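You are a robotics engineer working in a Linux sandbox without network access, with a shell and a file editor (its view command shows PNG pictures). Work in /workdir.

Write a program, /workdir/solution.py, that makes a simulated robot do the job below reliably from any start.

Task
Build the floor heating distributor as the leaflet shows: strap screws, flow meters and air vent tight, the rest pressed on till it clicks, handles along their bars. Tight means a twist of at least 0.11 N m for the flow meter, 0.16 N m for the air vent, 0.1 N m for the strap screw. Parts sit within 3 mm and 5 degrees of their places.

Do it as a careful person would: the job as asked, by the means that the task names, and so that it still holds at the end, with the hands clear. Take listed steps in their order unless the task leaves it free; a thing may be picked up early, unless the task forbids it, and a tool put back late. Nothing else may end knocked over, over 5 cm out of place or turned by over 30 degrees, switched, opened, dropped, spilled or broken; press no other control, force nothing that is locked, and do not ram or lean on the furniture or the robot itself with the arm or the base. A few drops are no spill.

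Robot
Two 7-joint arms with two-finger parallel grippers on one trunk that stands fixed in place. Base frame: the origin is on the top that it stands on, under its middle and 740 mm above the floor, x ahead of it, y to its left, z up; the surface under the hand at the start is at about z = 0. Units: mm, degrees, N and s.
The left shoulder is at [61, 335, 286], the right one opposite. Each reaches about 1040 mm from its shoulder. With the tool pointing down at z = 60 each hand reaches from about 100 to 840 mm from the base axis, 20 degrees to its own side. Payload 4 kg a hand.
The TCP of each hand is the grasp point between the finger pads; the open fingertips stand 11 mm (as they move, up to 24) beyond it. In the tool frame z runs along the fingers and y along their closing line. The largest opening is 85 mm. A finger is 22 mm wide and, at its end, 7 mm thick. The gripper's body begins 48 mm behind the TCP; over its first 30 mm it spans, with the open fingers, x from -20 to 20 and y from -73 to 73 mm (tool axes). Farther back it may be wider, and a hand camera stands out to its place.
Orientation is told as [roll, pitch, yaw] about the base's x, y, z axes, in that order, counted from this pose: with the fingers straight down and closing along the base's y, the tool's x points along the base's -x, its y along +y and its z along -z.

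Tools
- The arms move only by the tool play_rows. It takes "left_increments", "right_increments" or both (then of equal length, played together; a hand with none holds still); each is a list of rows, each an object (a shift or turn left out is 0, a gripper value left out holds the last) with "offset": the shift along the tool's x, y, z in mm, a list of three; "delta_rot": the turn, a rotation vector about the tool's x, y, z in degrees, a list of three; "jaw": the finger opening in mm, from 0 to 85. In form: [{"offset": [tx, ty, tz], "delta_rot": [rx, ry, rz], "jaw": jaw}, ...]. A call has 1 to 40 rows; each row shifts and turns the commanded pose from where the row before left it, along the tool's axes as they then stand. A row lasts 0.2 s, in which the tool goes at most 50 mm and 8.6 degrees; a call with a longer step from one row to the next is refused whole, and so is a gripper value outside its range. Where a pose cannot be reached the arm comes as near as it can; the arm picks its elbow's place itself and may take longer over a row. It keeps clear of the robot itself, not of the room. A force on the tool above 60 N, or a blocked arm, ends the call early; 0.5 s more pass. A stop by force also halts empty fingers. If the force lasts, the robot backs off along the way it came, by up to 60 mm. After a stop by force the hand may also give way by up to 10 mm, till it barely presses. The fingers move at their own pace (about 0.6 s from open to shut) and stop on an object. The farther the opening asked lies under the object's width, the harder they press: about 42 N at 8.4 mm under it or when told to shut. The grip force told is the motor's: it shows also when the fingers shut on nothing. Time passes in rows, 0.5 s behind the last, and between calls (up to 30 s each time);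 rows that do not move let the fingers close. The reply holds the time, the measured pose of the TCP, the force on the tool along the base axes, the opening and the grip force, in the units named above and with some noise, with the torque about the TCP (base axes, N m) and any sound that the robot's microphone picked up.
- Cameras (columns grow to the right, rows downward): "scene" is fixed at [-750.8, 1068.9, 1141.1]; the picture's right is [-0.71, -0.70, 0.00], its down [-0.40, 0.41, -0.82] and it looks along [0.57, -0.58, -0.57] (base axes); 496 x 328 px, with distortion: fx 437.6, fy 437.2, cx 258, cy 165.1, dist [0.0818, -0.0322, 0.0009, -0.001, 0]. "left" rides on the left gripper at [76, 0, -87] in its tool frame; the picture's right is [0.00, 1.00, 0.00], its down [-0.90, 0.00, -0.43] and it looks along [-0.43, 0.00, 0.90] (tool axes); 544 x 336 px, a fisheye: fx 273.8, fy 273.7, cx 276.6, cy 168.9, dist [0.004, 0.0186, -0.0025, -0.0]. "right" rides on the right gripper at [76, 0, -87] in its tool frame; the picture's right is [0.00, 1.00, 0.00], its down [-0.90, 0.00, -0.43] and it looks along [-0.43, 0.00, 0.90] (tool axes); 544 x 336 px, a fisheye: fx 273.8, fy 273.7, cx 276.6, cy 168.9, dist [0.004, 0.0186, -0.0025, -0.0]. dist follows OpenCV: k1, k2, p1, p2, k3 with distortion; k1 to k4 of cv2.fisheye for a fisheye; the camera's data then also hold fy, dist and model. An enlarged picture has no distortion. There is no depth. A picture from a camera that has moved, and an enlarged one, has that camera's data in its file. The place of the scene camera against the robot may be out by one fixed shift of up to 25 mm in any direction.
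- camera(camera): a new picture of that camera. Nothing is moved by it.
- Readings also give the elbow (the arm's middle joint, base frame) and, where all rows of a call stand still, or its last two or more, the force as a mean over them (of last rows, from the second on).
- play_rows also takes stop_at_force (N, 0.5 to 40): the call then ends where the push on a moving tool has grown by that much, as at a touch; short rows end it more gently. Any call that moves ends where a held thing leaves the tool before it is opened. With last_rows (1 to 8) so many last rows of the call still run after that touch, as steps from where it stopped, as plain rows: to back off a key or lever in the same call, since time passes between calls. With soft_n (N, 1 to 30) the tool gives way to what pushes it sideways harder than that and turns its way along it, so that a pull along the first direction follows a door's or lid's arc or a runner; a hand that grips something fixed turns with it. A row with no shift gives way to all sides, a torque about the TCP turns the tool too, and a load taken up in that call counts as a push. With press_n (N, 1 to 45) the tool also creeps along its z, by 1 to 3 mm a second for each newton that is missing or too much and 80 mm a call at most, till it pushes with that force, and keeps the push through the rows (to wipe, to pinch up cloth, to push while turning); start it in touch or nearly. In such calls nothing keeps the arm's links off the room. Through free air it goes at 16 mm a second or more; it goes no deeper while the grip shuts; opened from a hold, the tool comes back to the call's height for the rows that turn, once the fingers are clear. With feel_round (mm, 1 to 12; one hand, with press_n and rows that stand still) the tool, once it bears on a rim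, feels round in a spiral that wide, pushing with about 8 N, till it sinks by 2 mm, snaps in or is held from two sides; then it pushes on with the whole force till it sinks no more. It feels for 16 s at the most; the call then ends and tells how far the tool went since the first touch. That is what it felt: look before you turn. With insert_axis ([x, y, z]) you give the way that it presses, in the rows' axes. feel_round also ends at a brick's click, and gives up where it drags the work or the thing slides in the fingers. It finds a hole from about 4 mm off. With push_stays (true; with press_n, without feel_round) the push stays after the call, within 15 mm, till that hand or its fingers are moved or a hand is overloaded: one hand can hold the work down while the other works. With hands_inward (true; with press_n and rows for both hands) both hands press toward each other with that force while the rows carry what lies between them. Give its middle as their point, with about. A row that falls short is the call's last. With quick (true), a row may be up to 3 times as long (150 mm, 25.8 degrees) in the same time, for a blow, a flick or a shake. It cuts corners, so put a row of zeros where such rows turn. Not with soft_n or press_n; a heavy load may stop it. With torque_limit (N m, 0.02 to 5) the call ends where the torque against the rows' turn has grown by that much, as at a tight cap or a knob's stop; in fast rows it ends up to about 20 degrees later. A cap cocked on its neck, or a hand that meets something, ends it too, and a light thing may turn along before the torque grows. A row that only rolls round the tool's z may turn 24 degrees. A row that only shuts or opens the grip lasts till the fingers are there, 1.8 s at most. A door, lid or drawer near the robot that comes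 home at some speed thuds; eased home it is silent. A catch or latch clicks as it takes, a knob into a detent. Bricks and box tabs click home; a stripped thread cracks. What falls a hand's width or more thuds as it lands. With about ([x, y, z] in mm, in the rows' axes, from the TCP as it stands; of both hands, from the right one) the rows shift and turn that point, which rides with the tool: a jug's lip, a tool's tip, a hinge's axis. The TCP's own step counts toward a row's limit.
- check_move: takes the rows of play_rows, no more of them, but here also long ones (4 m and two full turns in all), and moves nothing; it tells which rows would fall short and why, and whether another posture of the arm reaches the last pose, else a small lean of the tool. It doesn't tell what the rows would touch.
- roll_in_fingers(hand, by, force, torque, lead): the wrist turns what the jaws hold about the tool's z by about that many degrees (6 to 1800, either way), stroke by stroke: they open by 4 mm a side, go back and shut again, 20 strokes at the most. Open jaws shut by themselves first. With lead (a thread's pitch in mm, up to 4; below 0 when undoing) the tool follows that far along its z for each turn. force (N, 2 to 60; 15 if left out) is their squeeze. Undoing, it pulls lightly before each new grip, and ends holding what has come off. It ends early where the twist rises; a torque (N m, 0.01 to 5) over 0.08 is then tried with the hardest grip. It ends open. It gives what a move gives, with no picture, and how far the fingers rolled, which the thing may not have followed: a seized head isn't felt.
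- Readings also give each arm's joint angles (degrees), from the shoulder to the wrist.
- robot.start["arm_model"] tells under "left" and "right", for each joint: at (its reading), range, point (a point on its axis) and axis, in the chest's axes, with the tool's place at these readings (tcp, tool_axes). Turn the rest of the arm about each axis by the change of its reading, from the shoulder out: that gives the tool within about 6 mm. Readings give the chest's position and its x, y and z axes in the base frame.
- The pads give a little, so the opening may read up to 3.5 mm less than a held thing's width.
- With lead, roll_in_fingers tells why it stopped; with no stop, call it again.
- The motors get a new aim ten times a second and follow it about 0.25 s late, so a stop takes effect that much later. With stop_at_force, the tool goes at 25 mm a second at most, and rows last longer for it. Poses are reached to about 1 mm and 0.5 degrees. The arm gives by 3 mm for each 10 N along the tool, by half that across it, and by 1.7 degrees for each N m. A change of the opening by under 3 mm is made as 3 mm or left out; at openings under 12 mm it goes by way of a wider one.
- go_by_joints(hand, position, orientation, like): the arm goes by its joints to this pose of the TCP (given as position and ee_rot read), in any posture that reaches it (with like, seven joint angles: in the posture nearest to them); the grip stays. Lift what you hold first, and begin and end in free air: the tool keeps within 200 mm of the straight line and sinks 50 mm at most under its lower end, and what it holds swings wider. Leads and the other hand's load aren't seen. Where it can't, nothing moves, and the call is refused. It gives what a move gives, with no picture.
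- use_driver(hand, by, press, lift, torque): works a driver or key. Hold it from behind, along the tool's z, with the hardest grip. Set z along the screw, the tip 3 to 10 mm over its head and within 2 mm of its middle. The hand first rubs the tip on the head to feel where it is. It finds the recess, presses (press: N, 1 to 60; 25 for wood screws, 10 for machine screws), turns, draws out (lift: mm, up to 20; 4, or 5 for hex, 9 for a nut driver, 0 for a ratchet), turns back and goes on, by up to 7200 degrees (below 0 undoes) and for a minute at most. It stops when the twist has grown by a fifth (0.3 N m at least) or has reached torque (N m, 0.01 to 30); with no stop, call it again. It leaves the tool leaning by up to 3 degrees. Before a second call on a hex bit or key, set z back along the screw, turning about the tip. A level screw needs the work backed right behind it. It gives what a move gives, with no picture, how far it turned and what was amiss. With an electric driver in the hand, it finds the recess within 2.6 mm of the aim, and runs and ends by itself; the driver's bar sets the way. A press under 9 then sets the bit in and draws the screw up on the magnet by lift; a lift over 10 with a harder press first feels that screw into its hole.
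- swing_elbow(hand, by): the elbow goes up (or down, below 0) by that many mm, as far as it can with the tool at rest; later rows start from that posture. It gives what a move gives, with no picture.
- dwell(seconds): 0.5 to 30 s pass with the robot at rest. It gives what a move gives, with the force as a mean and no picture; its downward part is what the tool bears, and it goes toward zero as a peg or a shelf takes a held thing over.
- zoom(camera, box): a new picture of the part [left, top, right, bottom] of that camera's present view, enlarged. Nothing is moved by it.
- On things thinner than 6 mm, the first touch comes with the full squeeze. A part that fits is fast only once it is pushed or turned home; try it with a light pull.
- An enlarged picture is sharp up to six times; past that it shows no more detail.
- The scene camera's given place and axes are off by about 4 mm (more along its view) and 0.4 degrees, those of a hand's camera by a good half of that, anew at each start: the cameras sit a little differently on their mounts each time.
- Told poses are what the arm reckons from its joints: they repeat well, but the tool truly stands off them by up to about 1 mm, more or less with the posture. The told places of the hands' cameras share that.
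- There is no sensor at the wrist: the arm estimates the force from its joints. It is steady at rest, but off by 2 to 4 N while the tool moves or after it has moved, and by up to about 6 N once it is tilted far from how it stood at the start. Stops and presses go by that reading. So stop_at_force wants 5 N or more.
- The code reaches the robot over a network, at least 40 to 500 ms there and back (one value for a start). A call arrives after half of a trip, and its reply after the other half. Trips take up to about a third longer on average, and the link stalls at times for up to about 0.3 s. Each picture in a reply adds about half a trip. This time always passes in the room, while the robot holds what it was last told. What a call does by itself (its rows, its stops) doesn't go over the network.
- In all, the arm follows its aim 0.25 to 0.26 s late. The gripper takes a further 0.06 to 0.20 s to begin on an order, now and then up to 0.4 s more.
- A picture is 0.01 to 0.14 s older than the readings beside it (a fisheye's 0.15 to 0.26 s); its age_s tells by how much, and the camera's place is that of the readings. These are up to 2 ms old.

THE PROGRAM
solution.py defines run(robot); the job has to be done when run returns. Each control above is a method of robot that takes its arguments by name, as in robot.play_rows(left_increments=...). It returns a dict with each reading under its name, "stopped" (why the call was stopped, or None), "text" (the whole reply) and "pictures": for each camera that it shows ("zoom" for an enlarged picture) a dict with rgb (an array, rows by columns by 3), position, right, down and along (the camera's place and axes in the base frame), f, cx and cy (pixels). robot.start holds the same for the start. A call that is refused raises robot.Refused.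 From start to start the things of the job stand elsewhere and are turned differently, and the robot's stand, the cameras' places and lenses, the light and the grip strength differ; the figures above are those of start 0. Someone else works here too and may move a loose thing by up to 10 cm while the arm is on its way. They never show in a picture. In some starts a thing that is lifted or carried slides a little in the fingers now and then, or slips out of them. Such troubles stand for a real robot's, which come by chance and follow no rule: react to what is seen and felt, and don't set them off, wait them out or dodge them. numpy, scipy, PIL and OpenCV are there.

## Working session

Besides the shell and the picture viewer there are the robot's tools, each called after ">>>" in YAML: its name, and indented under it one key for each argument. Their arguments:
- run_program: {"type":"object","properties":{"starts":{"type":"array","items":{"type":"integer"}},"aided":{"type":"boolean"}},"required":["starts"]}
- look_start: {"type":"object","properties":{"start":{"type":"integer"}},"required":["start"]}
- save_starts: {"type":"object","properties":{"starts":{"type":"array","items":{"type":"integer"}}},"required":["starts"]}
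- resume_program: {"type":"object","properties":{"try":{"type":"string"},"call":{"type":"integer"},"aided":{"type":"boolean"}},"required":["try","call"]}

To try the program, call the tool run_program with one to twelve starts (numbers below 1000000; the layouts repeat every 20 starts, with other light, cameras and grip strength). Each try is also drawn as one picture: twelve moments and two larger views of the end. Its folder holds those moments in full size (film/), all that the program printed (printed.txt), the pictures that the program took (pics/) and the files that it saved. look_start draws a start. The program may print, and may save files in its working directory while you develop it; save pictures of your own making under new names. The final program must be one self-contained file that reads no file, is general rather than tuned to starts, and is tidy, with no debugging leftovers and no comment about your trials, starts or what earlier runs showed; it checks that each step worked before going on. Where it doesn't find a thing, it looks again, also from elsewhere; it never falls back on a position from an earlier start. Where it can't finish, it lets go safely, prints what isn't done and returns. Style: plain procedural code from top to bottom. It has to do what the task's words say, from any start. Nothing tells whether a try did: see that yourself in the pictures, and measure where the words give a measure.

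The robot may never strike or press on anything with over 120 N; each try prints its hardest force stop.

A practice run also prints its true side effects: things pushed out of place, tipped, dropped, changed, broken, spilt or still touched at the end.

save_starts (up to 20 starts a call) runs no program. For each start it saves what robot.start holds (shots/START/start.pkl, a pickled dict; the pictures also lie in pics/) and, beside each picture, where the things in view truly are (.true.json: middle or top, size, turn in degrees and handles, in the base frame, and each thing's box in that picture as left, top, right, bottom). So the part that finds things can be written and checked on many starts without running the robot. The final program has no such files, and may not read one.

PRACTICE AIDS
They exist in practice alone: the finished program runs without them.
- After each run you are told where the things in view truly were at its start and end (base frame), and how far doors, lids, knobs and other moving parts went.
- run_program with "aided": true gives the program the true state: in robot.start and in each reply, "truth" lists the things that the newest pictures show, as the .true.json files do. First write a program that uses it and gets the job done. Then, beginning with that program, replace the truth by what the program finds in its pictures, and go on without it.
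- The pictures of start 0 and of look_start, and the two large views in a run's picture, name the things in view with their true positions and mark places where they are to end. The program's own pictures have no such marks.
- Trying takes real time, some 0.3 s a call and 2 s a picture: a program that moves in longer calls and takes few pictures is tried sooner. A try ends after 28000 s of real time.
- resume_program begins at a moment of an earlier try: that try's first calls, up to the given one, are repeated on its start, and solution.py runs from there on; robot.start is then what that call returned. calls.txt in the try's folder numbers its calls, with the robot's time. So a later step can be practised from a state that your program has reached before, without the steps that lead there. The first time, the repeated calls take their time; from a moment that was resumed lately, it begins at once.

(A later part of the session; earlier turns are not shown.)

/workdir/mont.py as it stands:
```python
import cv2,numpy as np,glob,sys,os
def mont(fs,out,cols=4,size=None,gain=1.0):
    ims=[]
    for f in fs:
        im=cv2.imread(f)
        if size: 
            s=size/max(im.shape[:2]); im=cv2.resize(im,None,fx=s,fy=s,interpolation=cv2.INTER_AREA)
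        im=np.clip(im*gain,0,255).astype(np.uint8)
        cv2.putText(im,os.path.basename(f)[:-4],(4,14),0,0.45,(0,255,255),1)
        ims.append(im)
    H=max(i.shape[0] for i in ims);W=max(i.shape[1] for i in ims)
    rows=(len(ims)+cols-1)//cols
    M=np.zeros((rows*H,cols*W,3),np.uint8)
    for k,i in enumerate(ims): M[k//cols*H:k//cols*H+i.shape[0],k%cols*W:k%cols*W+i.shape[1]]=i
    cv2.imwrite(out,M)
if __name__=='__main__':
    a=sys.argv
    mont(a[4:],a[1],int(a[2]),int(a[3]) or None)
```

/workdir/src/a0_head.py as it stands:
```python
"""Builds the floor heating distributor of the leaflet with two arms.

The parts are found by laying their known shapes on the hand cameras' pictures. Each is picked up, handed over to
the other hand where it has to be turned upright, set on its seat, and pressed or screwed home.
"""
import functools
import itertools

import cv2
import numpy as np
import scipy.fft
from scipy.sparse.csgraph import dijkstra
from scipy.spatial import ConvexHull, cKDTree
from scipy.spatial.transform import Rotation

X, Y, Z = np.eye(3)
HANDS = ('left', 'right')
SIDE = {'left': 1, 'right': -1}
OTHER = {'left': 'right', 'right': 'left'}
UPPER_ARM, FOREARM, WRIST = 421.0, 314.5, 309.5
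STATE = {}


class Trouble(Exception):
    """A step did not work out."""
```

```bash
cd /workdir && cat src/i_fit.py src/z_run.py devlog.py; cat tmp/mock.py
```

```text
# ---------------------------------------------------------------- fitting a part

# How far above its final place a part comes to rest before it is pressed or screwed home, and from how far above
# that it cannot miss its seat any more.
SEATING = {'flow bar': (0, 4), 'return bar': (0, 4), 'strap': (0, 1.1), 'screw': (6.2, 6.5), 'flow meter': (5.8, 1.8),
           'lock ring': (2, 2), 'actuator': (1.2, 2), 'thermometer': (5.6, 1.8), 'air vent': (5.6, 1.8), 'cap': (3, 1.5),
           'red handle': (4, 1.5), 'blue handle': (4, 1.5)}
TIGHT = {'screw': 0.1, 'flow meter': 0.11, 'air vent': 0.16}
UNLATCHED = ('flow bar', 'return bar', 'strap')


def leaflet_seats(plate):
    """The leaflet's steps in their order: each part's kind, the seat of what carries it, and its pose on that."""
    def seats(kind, hosts, poses):
        return [{'kind': kind, 'host': host, 'local': pose} for host in hosts for pose in poses]

    base = [{'part': plate}]
    flow = seats('flow bar', base, [shift(52, 0, 59.5) @ turn(Z, -90)])
    back = seats('return bar', base, [shift(-52, 0, 59.5) @ turn(Z, -90)])
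    straps = seats('strap', base, [shift(0, y, 64.9) @ turn(Z, 90) for y in (-92, 92)])
    meters = seats('flow meter', flow, [shift(x, 0, 16.3) for x in (-50, 0, 50)])
    vent = seats('air vent', flow, [shift(128, 0, 16.1)])
    bars = sorted(flow + back, key=lambda seat: min(
        [abs(middle_of(bar)[1] - plate['pose'][1, 3]) for bar in things_of(seat['kind'])], default=999))
    return (bars + straps + seats('screw', straps, [shift(z=-1.4)]) + meters + seats('lock ring', meters, [shift(z=12.5)])
            + seats('actuator', back, [shift(x, 0, 16.1) for x in (-50, 0, 50)])
            + seats('thermometer', back, [shift(128, 0, 15.3)]) + vent + seats('cap', vent, [shift(z=47)])
            + seats('blue handle', back, [shift(-142, 0, 25)]) + seats('red handle', flow, [shift(-142, 0, 25)]))


def press(hand, force, aside=np.zeros(3), **options):
    """Pushes straight down for a while, shifting aside or feeling round if told to; returns the tool's height."""
    shares = np.zeros(4) if options else np.minimum(np.arange(1, 15) / 6, 1)
    reply = play(hand, [STATE['aim'][hand] @ shift(*aside * share) for share in shares], press_n=force,
                 insert_axis=(-tool_of(hand)[2, :3]).tolist(), **options)
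    tool = tool_of(hand)
    for _ in range(5):
        STATE['aim'][hand] = shift(z=-0.3 * max(reply[hand + '_ft_force'][2] - 3, 0)) @ tool
        reply = play(hand, [tool] * 2)
        if reply[hand + '_ft_force'][2] < 8:
            break
    return tool[2, 3]


def look_at_seat(hand, seat):
    """From just above a seat, measures where the thing that carries it is."""
    host, part = seat['host']['part'], STATE['held'][hand]
    held_pose(hand)
    spots = [[x, 0, 0] for x in (-92, 92)] if 'bar' in part['kind'] else [[0, 0, 10]]
    views = [behind(snap(hand, apply(place_of(seat), spot), 190 if host['kind'] == 'plate' else 120),
                    standing(but=host) + [part]) for spot in spots]
    keep_case('t', views, host, hand=hand)  #dev
    pose, edges = fit(views, SHAPES[host['kind']], host['pose'], (0, 1), (2.5, 1.5, 1), count=1200)
    log('  host', host['kind'], (pose - host['pose'])[:2, 3].round(1), round(edges, 2), quiet=True); draw('t_' + part['kind'], views[0], [part, {**host, 'pose': pose}])  #dev
    if edges > 0.25 and miss(pose, host['pose']) < 4:
        host['pose'] = pose


def set_on(hand, seat, spin):
    """Lowers the held part onto its seat, feeling for it where need be; a push fit is pushed in at once."""
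    part = STATE['held'][hand]
    kind, (proud, engaged) = part['kind'], SEATING[part['kind']]
    come_over(use(hand), shift(z=proud) @ place_of(seat) @ turn(Z, spin) @ inverse(part['grasp']))
    if check_hold(hand) and plan_seating(hand, part, seat) is None:
        return
    look_at_seat(hand, seat)
    goal = shift(z=proud) @ place_of(seat) @ turn(Z, spin) @ inverse(part['grasp'])
    above = 8 - gap(widened(height_map(standing()), 4), apply(goal, load_skin(hand)))
    move(hand, shift(z=max(above, 0)) @ goal, within=0.8)
    snaps = STATE['snaps']
    left = feel_way(hand, shift(z=-3) @ goal, 5, 18) - 3
    log('  down', kind, (tool_of(hand) - goal)[:3, 3].round(1))  #dev
    if left > engaged:
        left = press(hand, 10 if kind in UNLATCHED else 7, feel_round=3 if kind == 'strap' else 4) - goal[2, 3]
        log('  felt', kind, (tool_of(hand) - goal)[:3, 3].round(1))  #dev
    if left > engaged and kind in UNLATCHED:
        left = press(hand, 10, aside=apply(inverse(tool_of(hand)), goal[:3, 3]) * Y) - goal[2, 3]
        log('  centred', kind, (tool_of(hand) - goal)[:3, 3].round(1))  #dev
    if left > engaged + 1.2 or not grips(hand, part['width']):
        back_out(hand, airspace())
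        if grips(hand, part['width']):
            remeasure_hold(hand, see_hold(hand, hand))
        raise Trouble(f'the {kind} did not go onto its seat')
    if kind not in TIGHT and kind not in UNLATCHED:
        press(hand, 28)
        log('  pushed', kind, (tool_of(hand) - goal)[:3, 3].round(1))  #dev
    let_go(hand, 8)
    part.update(seat=seat, pose=place_of(seat) @ turn(Z, spin), snapped=STATE['snaps'] > snaps)
    seat.update(part=part, hand=hand, tool=goal)


def upright_tool(seat):
    """The tool pointing down along the seat's axis, turned as when it set the part on, its middle on the seat."""
    return frame(place_of(seat)[:3, 3], -place_of(seat)[:3, 2], seat['tool'][:3, 1])


def touch_top(hand, seat, force=0):
    """Feels the top of a seated part with the fingertips, and may press it; returns how far it stands proud."""
    part, tool = seat['part'], upright_tool(seat)
    opening = 21 if part['kind'] == 'lock ring' else 0
    tool = shift(z=-gap(height_map([part]), apply(tool, gripper_skin(opening)))) @ tool
    clear = shift(z=SEATING[part['kind']][0] + 7) @ tool
    move(hand, shift(z=clear[2, 3] - tool_of(hand)[2, 3]) @ STATE['aim'][hand])
    move(hand, clear, jaw=opening)
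    set_jaws(hand, opening)
    proud = feel_way(hand, shift(z=-4) @ tool, 5, 20) - 4
    if force and proud > -3:
        proud = press(hand, force) - tool[2, 3]
    move(hand, clear)
    log('  top', part['kind'], round(proud, 1), 'force', force, 'snapped', part['snapped'], quiet=True)  #dev
    return proud


def press_home(hand, seat):
    """Presses a part from above unless it has clicked already; returns whether its height is right."""
    part = seat['part']
    return any(-2.5 < touch_top(hand, seat, force) < 1.4 for force in (0 if part['snapped'] else 45, 45, 45))


def screw_home(hand, seat):
    """Rolls a part in the fingers till it is tight; returns whether it is, and at its right height."""
    kind = seat['kind']
    point, _, width, depth, _ = PINCHES[kind][0]
    for _ in range(3):
        tool = shift(z=point[2] - depth + fingertip(width) + SEATING[kind][0] / 2) @ upright_tool(seat)
        set_jaws(hand, width + 8)
        move(hand, tool, 10, within=0.8)
        if kind == 'screw':
            feel_way(hand, shift(z=-4) @ tool, 5)
            move(hand, shift(z=tool_of(hand)[2, 3] + 0.8 - tool[2, 3]) @ tool, within=0.5)
            log('  floor', (tool_of(hand) - tool)[:3, 3].round(1), quiet=True)  #dev
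        stops = 0
        for _ in range(7):
            text = call('roll_in_fingers', hand=hand, by=1800 if not stops else 200, force=30, lead=0.05,
                        torque=1.5 * TIGHT[kind])['text']
            STATE['aim'][hand] = tool_of(hand)
            stops = stops + 1 if 'torque asked for' in text or 'too hard' in text else 0
            if stops == 2 or 'on nothing' in text:
                break
        proud = touch_top(hand, seat)
        if stops == 2 and abs(proud) < 2:
            return True
        if not -3 < proud < 13:
            break
    return False


# ---------------------------------------------------------------- the job

def loose_parts(*kinds):
    return [thing for thing in standing() if thing['kind'] in (kinds or COUNTS) and not thing.get('seat')]


def distance(a, b):
    """The gap between two things."""
    a, b = (apply(thing['pose'], SKINS[thing['kind']][::4]) for thing in (a, b))
    return cKDTree(a).query(b)[0].min()


def in_the_way(part, seat):
    """A loose part that lies where this one is to go, or that could not be taken any more once it is there."""
    fitted = {'kind': seat['kind'], 'pose': place_of(seat)}
    for other in loose_parts():
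        rest_of = [thing for thing in standing(but=other) if thing is not part]
        apart = distance(other, fitted)
        if other is not part and (apart < 15 or apart < 90 and not plan_pick(other, None, rest_of + [fitted])):
            if plan_pick(other, None, standing(but=other)):
                return other
    return None


def choose(seat):
    """The part to pick up next: one for the seat, or one that has to be moved aside first."""
    kind = seat['kind']
    if not loose_parts(kind):
        search(kind, STATE['last seen'].pop(kind, None))
    parts = sorted(loose_parts(kind), key=lambda part: np.linalg.norm(middle_of(part) - place_of(seat)[:3, 3]))
    for part in parts:
        if plan_pick(part, None, standing(but=part)):
            return in_the_way(part, seat) or part
    neighbours = sorted(loose_parts(), key=lambda other: distance(other, parts[0]))[1:]
    return next((other for other in neighbours if distance(other, parts[0]) < 60
                 and plan_pick(other, None, standing(but=other))), parts[0])


def make_fast(seat):
    """Screws or presses home the part that has been set on a seat; one that will not go counts as loose again."""
    hand = use(seat['hand'])
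    if np.linalg.norm((tool_of(hand) - seat['tool'])[:3, 3]) > 25:
        come_over(hand, seat['tool'])
    seat['done'] = (screw_home if seat['kind'] in TIGHT else press_home)(hand, seat)
    if not seat['done']:
        seat.pop('part')['seat'] = None
        raise Trouble(f'the {seat["kind"]} is not home')


def advance(seat):
    """Does the next thing that brings a part nearer to being home on this seat."""
    hand = next((hand for hand in HANDS if STATE['held'][hand]), None)
    part = STATE['held'].get(hand)
    if seat.get('part'):
        make_fast(seat)
    elif part is None:
        part = choose(seat)
        pick(part, seat if part['kind'] == seat['kind'] else None)
    elif part['kind'] != seat['kind'] or part['rough'] or part['troubles'] > 2:
        put_aside(hand)
    elif (spin := plan_seating(hand, part, seat)) is not None:
        set_on(hand, seat, spin)
    elif (plan := plan_handover(hand, part, seat)):
        hand_over(hand, plan)
    else:
        put_aside(hand)


def install(seat):
    """Fits one part, starting over from where things stand after each trouble."""
    troubles = 0
    for _ in range(40):
        try:
            advance(seat)
        except Trouble as trouble:
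            print(f'{trouble}; trying again')
            log('trouble', trouble, quiet=True)  #dev
            troubles += 5 if 'was found' in str(trouble) else 1
            if troubles > 11:
                raise
            recover()
        if seat.get('done'):
            seat.pop('maps', None)
            log('done', seat['kind'], quiet=True)  #dev
            return
    raise Trouble(f'the {seat["kind"]} could not be brought to its seat')


def find_cradles(places):
    """With the bars gone, the cradles that lay under them can be seen."""
    for place in places:
        if not any(np.linalg.norm(middle_of(cradle) - place) < 80 for cradle in things_of('cradle')):
            STATE['things'] += look_round('cradle', place, standing(), 0.7)


def finish():
    """Lays down whatever is still held, and takes the hands away."""
    for step in [recover] + [functools.partial(action, hand) for action in (put_down_if_held, park) for hand in HANDS]:
        try:
            step()
        except Trouble as trouble:
            print(trouble)


def put_down_if_held(hand):
    if STATE['held'][hand]:
        put_aside(hand)


def run(robot):
    seats = []
    try:
        wake(robot)
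        seats = leaflet_seats(survey())
        bar_places = [middle_of(bar) for bar in things_of('flow bar', 'return bar') if middle_of(bar)[2] > 38]
        for seat in seats:
            install(seat)
            if seat is seats[1]:
                find_cradles(bar_places)
    except Trouble as trouble:
        print(f'stopping, since {trouble}')
    finish()
    left = [seat['kind'] for seat in seats if not seat.get('done')] if seats else ['everything']
    print('not done: ' + ', '.join(left) if left else 'the distributor is built')
    log('end')  #dev


import pickle, time, os
_N = [0, 0]
_LOG = open('log.txt', 'a') if __name__ != '__main__' else None
def log(*a, quiet=False):
    line = '%.0f #%d ' % (STATE['reading']['time'], _N[0]) + ' '.join(str(x.tolist() if isinstance(x, np.ndarray) else x) for x in a)
    if a[0] == 'end': line += ' cpu %.0f' % time.process_time()
    if _LOG: _LOG.write(line + '\n'); _LOG.flush()
    else: print(line)
def log_call(control, arguments, reply):
    _N[0] += 1
    extra = [l for l in reply['text'].splitlines() if not l.startswith(('time', 'left_', 'right_', 'chest')) and 'joints allow' not in l]
    extra = [l.replace('the force on the tool changed by as much as was asked', 'touch').split('; the commanded pose')[0] for l in extra]
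    if control != 'zoom' and (extra or reply['stopped']): log('    >', control, {k: v for k, v in arguments.items() if 'incr' not in k and k not in ('like', 'insert_axis')}, ' | '.join(extra)[:300])
def keep_views(name, views):
    if KEEP: pickle.dump([{**{k: v for k, v in w.items() if k not in ('maps', 'free')}, 'free': np.packbits(w['free'] > 0.5)} for w in views if w], open(name + '.pkl', 'wb'))
def draw(name, view, items):
    im = view['rgb'][:, :, ::-1].copy()
    for t in items:
        eye = apply(inverse(t['pose']), view['pose'][:3, 3]); sc = view['f'] / np.linalg.norm(eye)
        P, _ = outline(SHAPES[t['kind']], eye, 3 / sc)
        u = project(view, apply(t['pose'], P)).round().astype(int); u = u[((u >= 0) & (u < im.shape[1::-1])).all(1)]
        im[u[:, 1], u[:, 0]] = (0, 255, 0)
    _N[1] += 1
    cv2.imwrite('d%04d_%03d_%s.jpg' % (_N[0], _N[1], name.replace(' ', '_')), im, [1, 92])
def packed(w):
    return {**{k: v for k, v in w.items() if k not in ('maps', 'free', 'screens', 'rgb')}, 'free': np.packbits(w['free'] > 0.5), 'jpg': cv2.imencode('.jpg', w['rgb'], [1, 98, cv2.IMWRITE_JPEG_SAMPLING_FACTOR, cv2.IMWRITE_JPEG_SAMPLING_FACTOR_444])[1]}
def plain(t): return {k: v for k, v in t.items() if k in ('kind', 'pose', 'grasp', 'width')}
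def keep_case(name, views, part, **more):
    if KEEP: pickle.dump({'views': [packed(w) for w in views], 'part': plain(part), 'others': [plain(t) for t in standing(but=part)], 'tools': {h: tool_of(h) for h in HANDS}, **more}, open('c%04d_%s_%s.pkl' % (_N[0], name, part['kind'].replace(' ', '_')), 'wb'))
NAMES = {'bracket strap': 'strap', 'valve actuator': 'actuator', 'red valve handle': 'red handle', 'blue valve handle': 'blue handle', 'strap screw': 'screw'}
def off_truth(part):
    mid = apply(part['pose'], [-9.3, 0, -3]) if 'bar' in part['kind'] else middle_of(part)
    tr = STATE['reading'].get('truth') or []; tr = tr.get('things', []) if isinstance(tr, dict) else tr
    ts = [t for t in tr if NAMES.get(t['name'], t['name']) == part['kind']]
    if not ts: return ''
    t = min(ts, key=lambda t: np.linalg.norm(mid - t['centre']))
    if np.linalg.norm(mid - t['centre']) > 60: return ''
    return 'ERR %s tilt %.0f/%d' % ((mid - t['centre']).round().astype(int).tolist(), angle_between(part['pose'][:3, 2], Z), t['tilt'])
def change_of(part, pose, tool):
    return str((inverse(tool)[:3, :3] @ apply(pose - part['pose'], MIDDLES[part['kind']])).round(1).tolist()) + str(rotvec(inverse(tool) @ pose @ inverse(part['pose']) @ tool).round(1).tolist())
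KEEP = True
exec(open('/workdir/dv2.py').read())
import traceback
class Fake:
    class Refused(Exception): pass
    def __init__(s,k):
        s.start=pickle.load(open(f'shots/{k}/start.pkl','rb')); s.t=0; s.n=0; s.w={h:85. for h in HANDS}; s.block={h:0 for h in HANDS}
        s.q={h:np.array(s.start[h+'_joint angles'],float) for h in HANDS}; s.cmd={}; s.low=99
    def reply(s,text=''):
        s.n+=1; r={'stopped':None,'text':text,'time':s.t}
        for h in HANDS:
            p=arm_pose(h,s.q[h])[0]
            r.update({h+'_position':p[:3,3].tolist(),h+'_ee_rot':Rotation.from_matrix((p@DOWN)[:3,:3]).as_euler('xyz',degrees=True).tolist(),h+'_joint angles':s.q[h].tolist(),h+'_grip_width':s.w[h],h+'_ft_force':[0,0,0]})
        return r
    def play_rows(s,**a):
        for h in HANDS:
            for row in a.get(h+'_increments',[]):
                assert np.linalg.norm(row['offset'])<=50 and np.linalg.norm(row['delta_rot'])<=8.6,row
                s.cmd[h]=s.cmd.get(h,arm_pose(h,s.q[h])[0])@shift(*row['offset'])@turn(row['delta_rot'],1); s.t+=0.2
                q=follow(h,s.q[h],s.cmd[h],12)
                if q is None or joint_room(h,q)<0: print('   LIMIT',h,s.cmd[h][:3,3].round(),[f.name for f in traceback.extract_stack()[-7:-3]])
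                else: s.q[h]=q
                if 'jaw' in row: s.w[h]=max(row['jaw'],s.block[h]); s.block[h]*=row['jaw']<=s.block[h]
        s.t+=.5; return s.reply()
    def go_by_joints(s,hand,position,orientation,like):
        g=shift(*position); g[:3,:3]=Rotation.from_euler('xyz',orientation,degrees=True).as_matrix(); g=g@DOWN
        q=follow(hand,np.array(like),g,12); s.t+=1+np.abs(q-s.q[hand]).max()/30; s.q[hand]=q; s.cmd[hand]=g; return s.reply()
    def roll_in_fingers(s,**a): s.t+=50; return s.reply('torque asked for')
def snap(hand,point,size): return {'x':1}
def between_fingers(v): return v
def measure(part,views):
    if rng.random()<NOISE and len(views)==1: part['pose']=shift(*rng.normal(0,1,2))@part['pose']
    return .9
def check_hold(hand): held_pose(hand); return False
def measure_hold(*a): pass
def look_at_seat(*a): pass
def find_cradles(*a): pass
def log_call(*a): pass
def search(kind,near=None): raise Trouble(f'no {kind} was found')
_take,_top=take,touch_top
def take(hand,part,width,rough=False): STATE['robot'].block[hand]=width; _take(hand,part,width,rough)
def touch_top(*a): _top(*a); return 0
def log(*a,quiet=False):
    if a[0] in('aside','trouble') or VERB: EV.append(' '.join(map(str,a)))
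    if a[0]=='pick': PICK.append(a[2][0]+a[5][5:]+('' if a[6] else '!'))
def survey():
    F=pickle.load(open(f'tmp/det_{K}.pkl','rb')); F=[{'kind':t['kind'],'pose':t['pose']} for t in F]
    for kind,pose,t in truth_of(K):
        if kind in COUNTS and not any(f['kind']==kind and np.linalg.norm(middle_of(f)-t['centre'])<20 for f in F): F.append({'kind':kind,'pose':pose})
        if 'bar' in kind:
            for f in F:
                if f['kind']==kind: f['pose']=pose
    STATE['things']=F
    return things_of('plate')[0]
VERB=bool(os.environ.get('V')); NOISE=float(os.environ.get('N',0))
for K in map(int,sys.argv[1:]):
    EV=[];PICK=[]; rng=np.random.default_rng(K+int(os.environ.get('S',0))); parked_balls.cache_clear(); t0=time.process_time(); R=Fake(K)
    import io,contextlib
    out=io.StringIO()
    with contextlib.redirect_stdout(out): run(R)
    lines=[l for l in out.getvalue().splitlines() if 'trying again' not in l]
    print(K,'t',round(R.t),'calls',R.n,'cpu',round(time.process_time()-t0),'|',' '.join(PICK),'|','; '.join(lines),'\n    ',('\n' if VERB else '; ').join(EV),flush=True)
```

```bash
cd /workdir && cat lg.sh ed.py; sed -n 1,200p dv2.py; for s in 1 3 4 6 7 8 9 10 13 14; do echo "== $s"; grep -E 'trouble' runs/037_start$s/log.txt | cut -c1-110 | head -14; done
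```

```text
#!/bin/sh
# usage: ./lg.sh run_dir_prefix [from_time]
sed -e 's/\(left\|right\) joints allow a turn about the tool.s z of: \[[^]]*\]\( | \)\?//g' -e 's/the force on the tool changed by as much as was asked.*/touch/' runs/$1/log.txt | grep -v '> play_rows {[^}]*} *$' | grep -v 'touch$' | awk -v t=${2:-0} -v u=${3:-99999} '$1>=t && $1<=u' | cut -c1-${W:-200} | grep -v '   flat 0' | uniq -f2
def sub(f,a,b,n=1):
    f='/workdir/src/'+f; s=open(f).read(); assert s.count(a)>=1,(f,a); assert n!=1 or s.count(a)==1,(f,a,s.count(a)); open(f,'w').write(s.replace(a,b))
def swap(f,name,new):
    """replace top-level def name(...) by new text"""
    import re
    f='/workdir/src/'+f; s=open(f).read(); i=s.index('def '+name+'('); m=re.search(r'\n\n\n',s[i:]); j=i+m.start() if m else len(s.rstrip('\n'))
    open(f,'w').write(s[:i]+new.strip('\n')+s[j:])
import pickle,glob,re,os,sys,time,json
os.chdir('/workdir')
for f in ['src/a0_head.py','src/a_geom.py','src/a1_parts.py','src/a2_hand.py']+sorted(glob.glob('src/[b-z]*.py')): exec(compile(open(f).read(),f,'exec'))
def views_of(run,name='small'):
    vs=pickle.load(open(f'{run}/{name}.pkl','rb'))
    for v in vs:
        h,w=v['rgb'].shape[:2]; v['free']=np.unpackbits(v['free'])[:h*w].reshape(h,w)
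    return vs
def photo_mosaic(vs,z=10,s=1.0,box=(-70,760,-790,790)):
    xs=np.arange(box[1],box[0],-1/s); ys=np.arange(box[3],box[2],-1/s); P=np.dstack([*np.meshgrid(xs,ys,indexing='ij'),np.full((len(xs),len(ys)),z)])
    out=np.zeros(P.shape,np.uint8); best=np.full(P.shape[:2],1e9)
    for v in vs:
        u=project(v,P).astype(np.float32); c=on_plane(v,[272,272],z)[0]
        d=np.abs(P[...,:2]-c[:2]).max(2)+1e3*(cv2.remap(v['free'],u,None,1)<0.99); m=d<best
        out[m]=cv2.remap(v['rgb'],u,None,1)[m]; best[m]=d[m]
    return out[:,:,::-1].copy()
def overlay(view,items,s=1,gain=1.1,colour=(0,255,0)):
    im=cv2.resize(np.clip(view['rgb'][:,:,::-1]*gain,0,255).astype(np.uint8),None,fx=s,fy=s)
    for shape,pose in items:
        eye=apply(inverse(pose),view['pose'][:3,3]); sc=view['f']/np.linalg.norm(eye)
        P,_=outline(shape,eye,3/sc/s)
        for u in project(view,apply(pose,P)):
            x,y=((u+0.5)*s-0.5).round().astype(int)
            if 0<=x<im.shape[1] and 0<=y<im.shape[0]: im[y,x]=colour
    return im
def sheet(ims,cols,out):
    H=max(i.shape[0] for i in ims);W=max(i.shape[1] for i in ims); M=np.zeros((-(-len(ims)//cols)*H,cols*W,3),np.uint8)
    for k,i in enumerate(ims): M[k//cols*H:k//cols*H+i.shape[0],k%cols*W:k%cols*W+i.shape[1]]=i
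    cv2.imwrite(out,M)
RUNS={int(d.split('start')[1])%20:d for d in sorted(glob.glob('runs/03[123]_start*')) if os.path.exists(d+'/small.pkl')}
NAMES={'bracket strap':'strap','valve actuator':'actuator','red valve handle':'red handle','blue valve handle':'blue handle','strap screw':'screw'}
def truth_of(k):
    out=[]
    for f in glob.glob(f'shots/{k}/pics/*.true.json'):
        for t in json.load(open(f))['things']:
            kind=NAMES.get(t['name'],t['name'])
            if kind not in SHAPES or any(o[0]==kind and np.linalg.norm(np.subtract(o[2]['centre'],t['centre']))<3 for o in out): continue
            c=corners_of(SHAPES[kind]); mid=(c.min(0)+c.max(0))/2
            if 'bar' in kind: mid=np.array([-9.3,0,-3]); R=turn(Z,t['yaw'])@turn(X,t['tilt'])
            else: R=turn(Z,t['yaw'])@turn(Y,t['tilt'])
            out.append((kind,shift(*t['centre'])@R@shift(*-mid),t))
    return out
def log(*a,quiet=False): print(*a)
def draw(*a): pass
def offline(k):
    start=pickle.load(open(f'shots/{k}/start.pkl','rb'))
    STATE.update(reading=dict(start), chest=np.array(start['chest position']), model={}, aim={}, snaps=0,held=dict.fromkeys(HANDS), mount={h: np.eye(4) for h in HANDS})
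    for hand in HANDS:
        model = {name: np.array(value, float) for name, value in start['arm_model'][hand].items()}
        model.update(axis=unit(model['axis']), tool=frame(model['tcp'], *model['tool_axes'][:0:-1]))
        STATE['model'][hand], STATE['aim'][hand] = model, tool_of(hand)
def keep_case(*a,**k): pass
def off_truth(p): return ''
def change_of(part, pose, tool):
    return str((inverse(tool)[:3, :3] @ apply(pose - part['pose'], MIDDLES[part['kind']])).round(1).tolist()) + str(rotvec(inverse(tool) @ pose @ inverse(part['pose']) @ tool).round(1).tolist())
def case(f):
    c=pickle.load(open(f,'rb'))
    for v in c['views']:
        v['rgb']=cv2.imdecode(v.pop('jpg'),1); h,w=v['rgb'].shape[:2]; v['free']=np.unpackbits(v['free'])[:h*w].reshape(h,w)
    return c
== 1
383 #200 trouble the return bar has moved
428 #219 trouble the left hand was stopped in row 2 (left hand): the held thing left the tool; the commanded p
459 #231 trouble the return bar has slid too far to be handed over
523 #255 trouble the return bar lies otherwise than thought
708 #358 trouble the strap has moved
723 #365 trouble the strap is not where it was
740 #372 trouble there is no room to take the return bar
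744 #376 trouble there is no room to take the return bar
748 #380 trouble there is no room to take the return bar
752 #384 trouble there is no room to take the return bar
757 #388 trouble there is no room to take the return bar
761 #392 trouble there is no room to take the return bar
== 3
344 #210 trouble the left hand was stopped (left hand): the held thing left the tool; the commanded pose is no
373 #224 trouble there is no room to take the flow bar
376 #228 trouble there is no room to take the flow bar
379 #232 trouble there is no room to take the flow bar
382 #236 trouble there is no room to take the flow bar
385 #240 trouble there is no room to take the flow bar
388 #244 trouble there is no room to take the flow bar
391 #248 trouble there is no room to take the flow bar
394 #252 trouble there is no room to take the flow bar
397 #256 trouble there is no room to take the flow bar
400 #260 trouble there is no room to take the flow bar
403 #264 trouble there is no room to take the flow bar
== 4
584 #349 trouble the strap has moved
605 #358 trouble the strap is not where it was
2466 #963 trouble the left hand was stopped (left hand): the held thing left the tool; the commanded pose is n
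== 6
611 #330 trouble the strap did not go onto its seat
663 #350 trouble the strap did not go onto its seat
708 #372 trouble the strap did not go onto its seat
743 #393 trouble the fingers shut to 0 mm on the strap
772 #409 trouble the fingers shut to 0 mm on the strap
788 #417 trouble the strap is not where it was
907 #479 trouble the fingers shut to 0 mm on the strap
935 #495 trouble the fingers shut to 0 mm on the strap
965 #511 trouble the fingers shut to 0 mm on the strap
980 #519 trouble the strap is not where it was
1026 #542 trouble the fingers shut to 0 mm on the strap
1055 #558 trouble the fingers shut to 0 mm on the strap
1084 #574 trouble the fingers shut to 0 mm on the strap
1113 #590 trouble the fingers shut to 0 mm on the strap
== 7
651 #359 trouble the strap did not go onto its seat
701 #382 trouble the strap did not go onto its seat
727 #395 trouble the strap is not where it was
783 #424 trouble the right hand was stopped (right hand): the held thing left the tool; the commanded pose is 
833 #448 trouble the fingers shut to 0 mm on the strap
866 #465 trouble the fingers shut to 0 mm on the strap
896 #480 trouble the fingers shut to 0 mm on the strap
938 #500 trouble the fingers shut to 0 mm on the strap
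961 #512 trouble the strap lies otherwise than thought
997 #533 trouble the left hand was stopped in row 2 (left hand): the force on the tool passed its limit at 72 
1003 #538 trouble the left hand was stopped in row 2 (left hand): the force on the tool passed its limit at 70
1008 #543 trouble the left hand was stopped in row 2 (left hand): the force on the tool passed its limit at 70
== 8
929 #419 trouble the left hand was stopped in row 2 (left hand): the held thing left the tool; the commanded p
2198 #924 trouble the lock ring is not where it was
2371 #1026 trouble the lock ring did not go onto its seat
2400 #1042 trouble the lock ring did not go onto its seat
2400 #1042 trouble there is no free spot for the lock ring
2400 #1042 trouble there is no free spot for the lock ring
2400 #1042 trouble there is no free spot for the lock ring
2400 #1042 trouble there is no free spot for the lock ring
2400 #1042 trouble there is no free spot for the lock ring
2400 #1042 trouble there is no free spot for the lock ring
2400 #1042 trouble there is no free spot for the lock ring
2400 #1042 trouble there is no free spot for the lock ring
2400 #1042 trouble there is no free spot for the lock ring
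2400 #1042 trouble there is no free spot for the lock ring
== 9
1021 #466 trouble the right hand fell short
2860 #1167 trouble the cap is not where it was
== 10
305 #192 trouble the strap lies otherwise than thought
323 #205 trouble the fingers shut to 0 mm on the strap
353 #222 trouble the fingers shut to 0 mm on the strap
381 #239 trouble the fingers shut to 1 mm on the strap
402 #249 trouble the strap is not where it was
1039 #622 trouble the actuator is not where it was
== 13
1085 #412 trouble the right hand fell short
1229 #432 trouble the right hand fell short
1374 #454 trouble the right hand fell short
1578 #525 trouble the screw is not where it was
2658 #795 trouble the lock ring has moved
2676 #802 trouble the lock ring is not where it was
== 14
2967 #1113 trouble the left hand was stopped in row 2 (left hand): the held thing left the tool; the commanded
3282 #1226 trouble the cap is not where it was
3570 #1377 trouble the left hand was stopped (left hand): the held thing left the tool; the commanded pose is 
```

```bash
cd /workdir && W=150 ./lg.sh 037_start4 0 1300 | cut -c1-150
```

```text
104 #51 cal right 8 [0.04, -2.73, 2.25] [0.07, 0.03, -0.06] 0.63 [320.7, 160.7, 0.0]
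221 #130 cal left 8 [0.19, 1.79, -3.5] [-0.01, -0.06, 0.05] 0.64 [320.8, 160.5, 0.0]
294 #189 survey plate[321,161,40]0.69 leaflet[605,153,133]0.00 driver[390,-297,14]0.74 returnbar[347,-74,42]0.68 flowbar[349,346,25]0.68 cradle[356,39
319 #194   measure flow bar [349.3, 345.7, 24.9] 0.7 0.65 ERR [2, 2, -1] tilt 70/65
319 #194 pick flow bar left [349.0, 346.0, 25.0] cost 1.6 tilt 20 True
325 #198   measure flow bar [349.2, 344.5, 27.0] 0.69 0.69 ERR [1, 0, 1] tilt 65/65
332 #201   grip left 66.0 of 65.7
336 #205   hold flow bar moved 6.4 edges 0.54 w 66.0 [-0.0, 3.4, 1.1][-0.0, 0.5, -0.0] ERR [1, 4, -1] tilt 65/64
347 #210   both flow bar [0.4, 3.2, -0.5][-0.0, 0.2, -0.0] 0.56 0.56 2 ERR [1, 1, 1] tilt 65/64
376 #223   both flow bar [-1.4, 0.1, 1.7][-0.0, -0.2, -0.0] 0.53 0.53 2 ERR [0, 0, 1] tilt 45/44
383 #226   grip right 34.0 of 34
386 #231   both flow bar [0.2, 0.3, 0.1][-0.0, -0.4, 0.0] 0.56 0.56 2 ERR [0, 0, 0] tilt 45/44
407 #239   hold flow bar moved 1.7 edges 0.53 w 34.0 [0.5, 0.5, -0.9][0.0, -0.3, -0.0] ERR [0, 0, 0] tilt 0/1
407 #241   host plate [-0.3, 0.1] 0.7
415 #245   down flow bar [0.4, -0.3, 0.5]
429 #256   top flow bar -0.7 force 45 snapped False
429 #256 done flow bar
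436 #260   measure return bar [346.7, -74.3, 41.9] 0.71 0.72 ERR [1, 1, 0] tilt 0/0
436 #260 pick return bar right [347.0, -74.0, 42.0] cost 0.1 tilt 0 True
441 #264   measure return bar [346.4, -74.4, 41.9] 0.64 0.65 ERR [1, 1, 0] tilt 0/0
449 #267   grip right 34.0 of 34
452 #271   hold return bar moved 1.7 edges 0.59 w 34.0 [-0.2, 0.3, -1.2][-0.0, 0.2, -0.0] ERR [1, 1, 1] tilt 0/0
464 #277   hold return bar moved 1.9 edges 0.65 w 34.0 [-0.4, -0.4, -0.7][0.0, 0.5, -0.0] ERR [0, -1, 1] tilt 0/0
464 #279   host plate [-0.0, -0.7] 0.63
472 #283   down return bar [-0.4, 0.7, 1.6]
487 #294   top return bar 0.1 force 45 snapped False
487 #294 done return bar
521 #310   measure strap [449.3, 168.6, 7.5] 0.95 0.98 ERR [0, 1, -1] tilt 0/0
521 #310 pick strap left [449.0, 169.0, 7.0] cost 0.1 tilt 0 True
528 #314   measure strap [449.2, 168.9, 7.5] 0.92 0.93 ERR [0, 1, -1] tilt 0/0
533 #317   grip left 18.0 of 18
537 #321   hold strap moved 1.1 edges 0.79 w 18.0 [-0.1, -0.4, -0.1][0.0, 1.4, 0.0] ERR [0, 1, 0] tilt 0/0
545 #325   hold strap moved 1.4 edges 0.62 w 18.0 [1.4, 0.0, 0.5][0.0, 1.6, 0.0] ERR [-1, 1, 0] tilt 0/0
545 #326   host plate [0.2, 0.3] 0.8
549 #328   down strap [-0.1, -0.2, -0.6]
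562 #337   top strap -0.3 force 45 snapped False
562 #337 done strap
578 #345   measure strap [140.6, 72.9, 7.5] 0.96 0.97 ERR [1, 1, -1] tilt 0/0
578 #345 pick strap right [141.0, 73.0, 7.0] cost 0.1 tilt 0 True
584 #349   measure strap [140.6, 72.9, 7.5] 0.22 0.43 
584 #349 trouble the strap has moved
605 #358   measure strap [142.3, 71.4, 7.5] 0.04 0.0 
605 #358 trouble the strap is not where it was
621 #366 found strap [75.0, 127.0, 7.0] [0.0, 0.0, 1.0] 0.91
641 #375   measure strap [75.2, 126.8, 7.5] 0.96 0.97 ERR [1, 0, -1] tilt 0/0
641 #375 pick strap right [75.0, 127.0, 7.0] cost 0.1 tilt 0 True
647 #379   measure strap [74.5, 126.4, 7.5] 0.9 0.85 ERR [1, -1, -1] tilt 0/0
652 #382   grip right 18.0 of 18
656 #386   hold strap moved 0.7 edges 0.83 w 18.0 [0.1, 0.4, 0.2][0.0, 1.1, 0.0] ERR [0, 0, 0] tilt 0/0
671 #393   hold strap moved 1.2 edges 0.59 w 18.0 [-0.1, -0.1, -1.4][-0.0, 0.8, -0.0] ERR [-1, 1, 0] tilt 0/0
671 #394   host plate [-0.3, 0.2] 0.63
674 #396   down strap [0.2, 0.3, 12.7]
680 #397     > play_rows {'press_n': 10, 'feel_round': 3} the right tool went since the first touch: [-3.1, 0.1, -9.9] | stopped in row 4 (right hand)
681 #398   felt strap [-2.6, 0.5, 2.4]
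685 #400   centred strap [-2.4, 0.4, 2.3]
702 #413   top strap -0.2 force 45 snapped False
702 #413 done strap
720 #421   measure screw [344.5, 507.4, 4.6] 0.56 0.51 ERR [1, 0, 1] tilt 79/79
720 #421 pick screw left [345.0, 507.0, 5.0] cost 0.4 tilt 0 True
725 #425   measure screw [344.6, 507.4, 4.6] 0.5 0.56 ERR [1, 0, 1] tilt 79/79
731 #428   grip left 4.4 of 5
735 #432   hold screw moved 0.7 edges 0.65 w 4.4 [0.4, 0.6, -0.4][-0.0, 0.2, -0.0] ERR [0, 0, 0] tilt 79/79
754 #442   both screw [-0.1, -1.1, 0.4][0.0, -0.6, 0.0] 0.72 0.72 2 ERR [1, 0, 0] tilt 40/40
760 #445   grip right 10.8 of 10.5
764 #450   both screw [-0.1, -0.2, -0.6][-0.2, 0.6, 0.0] 0.76 0.76 2 ERR [1, 0, 1] tilt 40/40
773 #453 aside screw [328.0, -133.0, 34.0]
801 #466   measure screw [338.9, -141.9, 4.6] 0.57 0.43 ERR [1, 0, 1] tilt 79/79
808 #468 pick screw right [339.0, -142.0, 5.0] cost 0.4 tilt 0 True
815 #473   measure screw [338.9, -141.7, 4.6] 0.59 0.51 ERR [1, 0, 1] tilt 79/79
821 #476   grip right 4.8 of 5
824 #480   hold screw moved 0.8 edges 0.67 w 4.8 [-0.5, -0.6, -0.3][-0.0, -0.3, 0.0] ERR [1, 0, 0] tilt 79/79
835 #487   both screw [-0.8, -0.6, 0.1][-0.0, -0.5, 0.0] 0.76 0.76 2 ERR [1, 0, 0] tilt 39/40
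841 #490   grip left 10.8 of 10.5
845 #495   both screw [-0.1, 0.3, 0.3][0.1, -0.9, -0.0] 0.71 0.71 2 ERR [1, 0, 0] tilt 39/39
858 #501   hold screw moved 0.6 edges 0.69 w 10.8 [0.4, -0.6, -0.5][-0.0, 0.5, 0.0] ERR [0, 0, 0] tilt 0/1
858 #502   host strap [0.5, -0.2] 0.79
862 #504   down screw [-0.6, -0.1, 1.0]
868 #510   floor [0.1, -0.3, -0.2]
940 #511     > roll_in_fingers {'hand': 'left', 'by': 1800, 'force': 30, 'lead': 0.05, 'torque': 0.15000000000000002} fingers rolled: 694.0 | strokes:
982 #512     > roll_in_fingers {'hand': 'left', 'by': 1800, 'force': 30, 'lead': 0.05, 'torque': 0.15000000000000002} fingers rolled: 192.0 | strokes:
1011 #513     > roll_in_fingers {'hand': 'left', 'by': 200, 'force': 30, 'lead': 0.05, 'torque': 0.15000000000000002} fingers rolled: 200.0 | strokes:
1079 #514     > roll_in_fingers {'hand': 'left', 'by': 1800, 'force': 30, 'lead': 0.05, 'torque': 0.15000000000000002} fingers rolled: 810.0 | strokes
1106 #515     > roll_in_fingers {'hand': 'left', 'by': 1800, 'force': 30, 'lead': 0.05, 'torque': 0.15000000000000002} fingers rolled: 135.0 | strokes
1153 #516     > roll_in_fingers {'hand': 'left', 'by': 200, 'force': 30, 'lead': 0.05, 'torque': 0.15000000000000002} fingers rolled: 200.0 | strokes:
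1164 #517     > roll_in_fingers {'hand': 'left', 'by': 1800, 'force': 30, 'lead': 0.05, 'torque': 0.15000000000000002} fingers rolled: 1.0 | strokes: 
1173 #522   top screw -0.0 force 0 snapped False
1178 #526   floor [-0.2, -0.1, -0.2]
1190 #527     > roll_in_fingers {'hand': 'left', 'by': 1800, 'force': 30, 'lead': 0.05, 'torque': 0.15000000000000002} fingers rolled: 17.0 | strokes:
1213 #528     > roll_in_fingers {'hand': 'left', 'by': 200, 'force': 30, 'lead': 0.05, 'torque': 0.15000000000000002} fingers rolled: 89.0 | strokes: 
1222 #533   top screw -0.2 force 0 snapped False
1222 #533 done screw
1232 #539   measure screw [644.0, 408.6, 4.6] 0.7 0.56 
1232 #539 pick screw left [644.0, 409.0, 5.0] cost 4.1 tilt 15 False
1245 #546   measure screw [643.7, 408.7, 4.6] 0.57 0.62 
1251 #549   grip left 10.8 of 10.5
1254 #551 aside screw [156.0, 62.0, 31.0]
1280 #564   measure screw [159.4, 59.0, 4.6] 0.68 0.54 
1280 #564 pick screw left [159.0, 59.0, 5.0] cost 0.3 tilt 0 True
1289 #569   measure screw [159.3, 58.8, 4.6] 0.5 0.56 
1294 #572   grip left 4.8 of 5
1298 #576   hold screw moved 0.2 edges 0.71 w 4.8 [0.1, -0.1, -0.3][-0.0, -0.8, 0.0] 
```

```bash
cd /workdir && W=150 ./lg.sh 037_start6 540 800; echo; W=150 ./lg.sh 037_start7 580 900
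```

```text
549 #303   measure strap [430.4, 46.8, 7.5] 0.83 0.8 ERR [0, 0, -1] tilt 0/1
555 #306   grip left 18.0 of 18
565 #312   hold strap moved 1.9 edges 0.68 w 18.0 [-1.3, -0.1, -0.6][-0.0, -0.3, 0.0] ERR [0, 0, 0] tilt 0/1
565 #313   host plate [0.4, -0.3] 0.77
570 #315   down strap [-0.2, 0.1, 4.0]
580 #316     > play_rows {'press_n': 10, 'feel_round': 3} the left tool went since the first touch: [2.9, -7.4, -0.2]
582 #317   felt strap [2.8, -7.5, 3.5]
586 #319   centred strap [1.8, -1.9, 3.6]
600 #327   both strap [-0.3, -0.1, -1.8][-0.0, -4.6, -0.1] 0.7 0.7 2 ERR [0, 0, 0] tilt 5/5
611 #330 trouble the strap did not go onto its seat
613 #333   hold strap moved 1.2 edges 0.61 w 18.0 [-0.6, 0.1, 0.2][-0.0, 0.3, -0.0] ERR [0, 1, 0] tilt 0/0
613 #334   host plate [-0.1, -0.0] 0.73
617 #336   down strap [0.2, -0.2, 2.7]
634 #337     > play_rows {'press_n': 10, 'feel_round': 3} the left tool went since the first touch: [-1.7, 0.7, 0.0]
636 #338   felt strap [-1.6, 0.6, 2.7]
640 #340   centred strap [-1.5, 0.6, 2.7]
652 #347   both strap [0.3, -0.2, 0.2][-0.0, 0.7, 0.0] 0.65 0.65 2 ERR [0, 1, 0] tilt 2/2
663 #350 trouble the strap did not go onto its seat
667 #355   hold strap moved 0.3 edges 0.58 w 18.0 [0.1, -0.1, -0.3][-0.0, 0.3, 0.0] ERR [-1, 0, -1] tilt 0/1
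667 #356   host plate [0.1, 0.1] 0.72
672 #358   down strap [0.2, -0.2, 3.1]
679 #359     > play_rows {'press_n': 10, 'feel_round': 3} the left tool went since the first touch: [-2.4, 1.7, 0.1] | stopped in row 4 (left hand): i
680 #360   felt strap [-2.4, 1.6, 3.1]
684 #362   centred strap [-2.4, 1.2, 3.0]
697 #369   both strap [0.2, -0.2, 0.7][-0.0, -0.2, 0.0] 0.66 0.66 2 ERR [0, 1, 0] tilt 1/2
708 #372 trouble the strap did not go onto its seat
709 #373 aside strap [369.0, -80.0, 35.0]
731 #385   measure strap [341.4, -80.8, 7.5] 0.93 0.9 ERR [1, 0, -5] tilt 0/0
731 #385 pick strap right [341.0, -81.0, 7.0] cost 0.1 tilt 0 True
737 #389   measure strap [340.1, -80.8, 13.3] 0.92 0.89 ERR [0, 0, 1] tilt 1/0
742 #392   grip right 0.0 of 18
743 #393 trouble the fingers shut to 0 mm on the strap
759 #401   measure strap [340.9, -80.5, 13.3] 0.96 0.96 ERR [1, 0, 1] tilt 1/0
759 #401 pick strap left [341.0, -80.0, 13.0] cost 0.1 tilt 1 True
765 #405   measure strap [340.8, -80.1, 13.3] 0.92 0.9 ERR [1, 0, 1] tilt 1/0
771 #408   grip left 0.0 of 18
772 #409 trouble the fingers shut to 0 mm on the strap
788 #417   measure strap [337.7, -80.2, 13.3] 0.16 0.07 ERR [-3, 13, 1] tilt 1/0
788 #417 trouble the strap is not where it was
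798 #422   measure strap [489.1, 223.5, 7.5] 0.96 0.98 ERR [0, 1, -1] tilt 0/0
798 #422 pick strap left [489.0, 224.0, 7.0] cost 0.3 tilt 0 True

582 #331   grip left 17.9 of 18
586 #335   hold strap moved 0.9 edges 0.89 w 17.9 [-0.4, -0.5, -0.5][-0.0, -0.4, 0.0] ERR [1, 0, 0] tilt 0/0
594 #339   hold strap moved 1.5 edges 0.63 w 17.9 [0.9, 0.6, 0.3][0.0, 0.1, 0.0] ERR [-1, 1, 1] tilt 0/0
594 #340   host plate [0.2, 0.8] 0.65
598 #342   down strap [0.4, -0.7, 11.4]
615 #343     > play_rows {'press_n': 10, 'feel_round': 3} the left tool went since the first touch: [5.4, -3.0, -4.9]
616 #344   felt strap [5.5, -4.3, 6.7]
621 #346   centred strap [5.2, -2.6, 6.5]
638 #355   both strap [0.0, -0.3, -0.5][0.0, -2.6, 0.0] 0.71 0.71 2 ERR [1, 0, 1] tilt 4/4
651 #359 trouble the strap did not go onto its seat
654 #363   hold strap moved 0.5 edges 0.66 w 17.9 [-0.2, -0.1, 0.4][-0.0, 0.1, -0.0] ERR [0, 1, 1] tilt 0/1
654 #364   host plate [0.2, -0.0] 0.67
658 #366   down strap [0.1, -0.8, 11.4]
666 #367     > play_rows {'press_n': 10, 'feel_round': 3} the left tool went since the first touch: [-1.1, 0.2, -2.9] | stopped in row 4 (left hand): 
667 #368   felt strap [-0.5, -0.3, 7.2]
672 #370   centred strap [-0.4, -0.3, 7.1]
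687 #378   both strap [-0.1, 0.2, 1.0][-0.0, -4.4, -0.0] 0.69 0.69 2 ERR [1, 1, 1] tilt 4/4
701 #382 trouble the strap did not go onto its seat
702 #383 aside strap [274.0, 105.0, 36.0]
727 #395   measure strap [294.9, 117.2, 7.5] 0.24 0.08 ERR [-6, 4, -12] tilt 0/9
727 #395 trouble the strap is not where it was
750 #405 found strap [303.0, 113.0, 7.0] [0.0, 0.0, 1.0] 0.91
767 #412   measure strap [302.6, 113.2, 7.5] 0.79 0.59 ERR [2, 0, -12] tilt 0/9
767 #412 pick strap right [303.0, 113.0, 7.0] cost 0.1 tilt 0 True
772 #416   measure strap [302.3, 111.7, 20.0] 0.91 0.89 ERR [1, -1, 1] tilt 10/9
778 #419   grip right 18.4 of 18
781 #423   hold strap moved 1.9 edges 0.87 w 18.4 [-0.7, 1.6, -0.0][0.0, 0.1, 0.0] ERR [1, 1, 1] tilt 10/9
783 #424     > go_by_joints {'hand': 'right', 'position': [343.77707688233346, -46.74578584805599, 200.5759040976021], 'orientation': [-0.004483791077
783 #424 trouble the right hand was stopped (right hand): the held thing left the tool; the commanded pose is now the measured one
805 #434 found strap [338.0, 52.0, 7.0] [0.0, 0.0, 1.0] 0.93
816 #439   measure strap [337.9, 51.4, 7.5] 0.95 0.95 ERR [1, 0, -1] tilt 0/180
816 #439 pick strap left [338.0, 51.0, 7.0] cost 1.9 tilt 0 True
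826 #444   measure strap [338.6, 50.9, -0.0] 0.91 0.88 ERR [2, 0, -8] tilt 4/180
832 #447   grip left 0.0 of 18
833 #448 trouble the fingers shut to 0 mm on the strap
849 #456   measure strap [338.0, 50.8, -0.0] 0.92 0.87 ERR [1, 0, -8] tilt 4/180
849 #456 pick strap right [338.0, 51.0, -0.0] cost 4.5 tilt 4 True
860 #461   measure strap [338.2, 51.4, 4.0] 0.9 0.86 ERR [1, 0, -4] tilt 3/180
865 #464   grip right 0.0 of 18
866 #465 trouble the fingers shut to 0 mm on the strap
874 #470   measure strap [338.1, 51.2, 4.0] 0.92 0.87 ERR [1, 0, -4] tilt 3/180
874 #470 pick strap right [338.0, 51.0, 4.0] cost 6.4 tilt 3 True
889 #476   measure strap [338.5, 50.8, 7.5] 0.87 0.8 ERR [2, 0, -1] tilt 0/180
894 #479   grip right 0.0 of 18
896 #480 trouble the fingers shut to 0 mm on the strap
```

```bash
cd /workdir && ls runs/037_start7/ | grep -E '^d03[3-8]' ; python mont.py tmp/m.png 3 540 runs/037_start7/d0339*strap.jpg runs/037_start7/d0340*strap.jpg runs/037_start7/d0363*strap.jpg runs/037_start7/d0364*strap.jpg runs/037_start7/d0378*strap.jpg
```

```text
d0335_024_h_strap.jpg
d0339_025_h_strap.jpg
d0340_026_t_strap.jpg
d0355_027_s_strap.jpg
d0355_028_s_strap.jpg
d0363_029_h_strap.jpg
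d0364_030_t_strap.jpg
d0378_031_s_strap.jpg
d0378_032_s_strap.jpg
```

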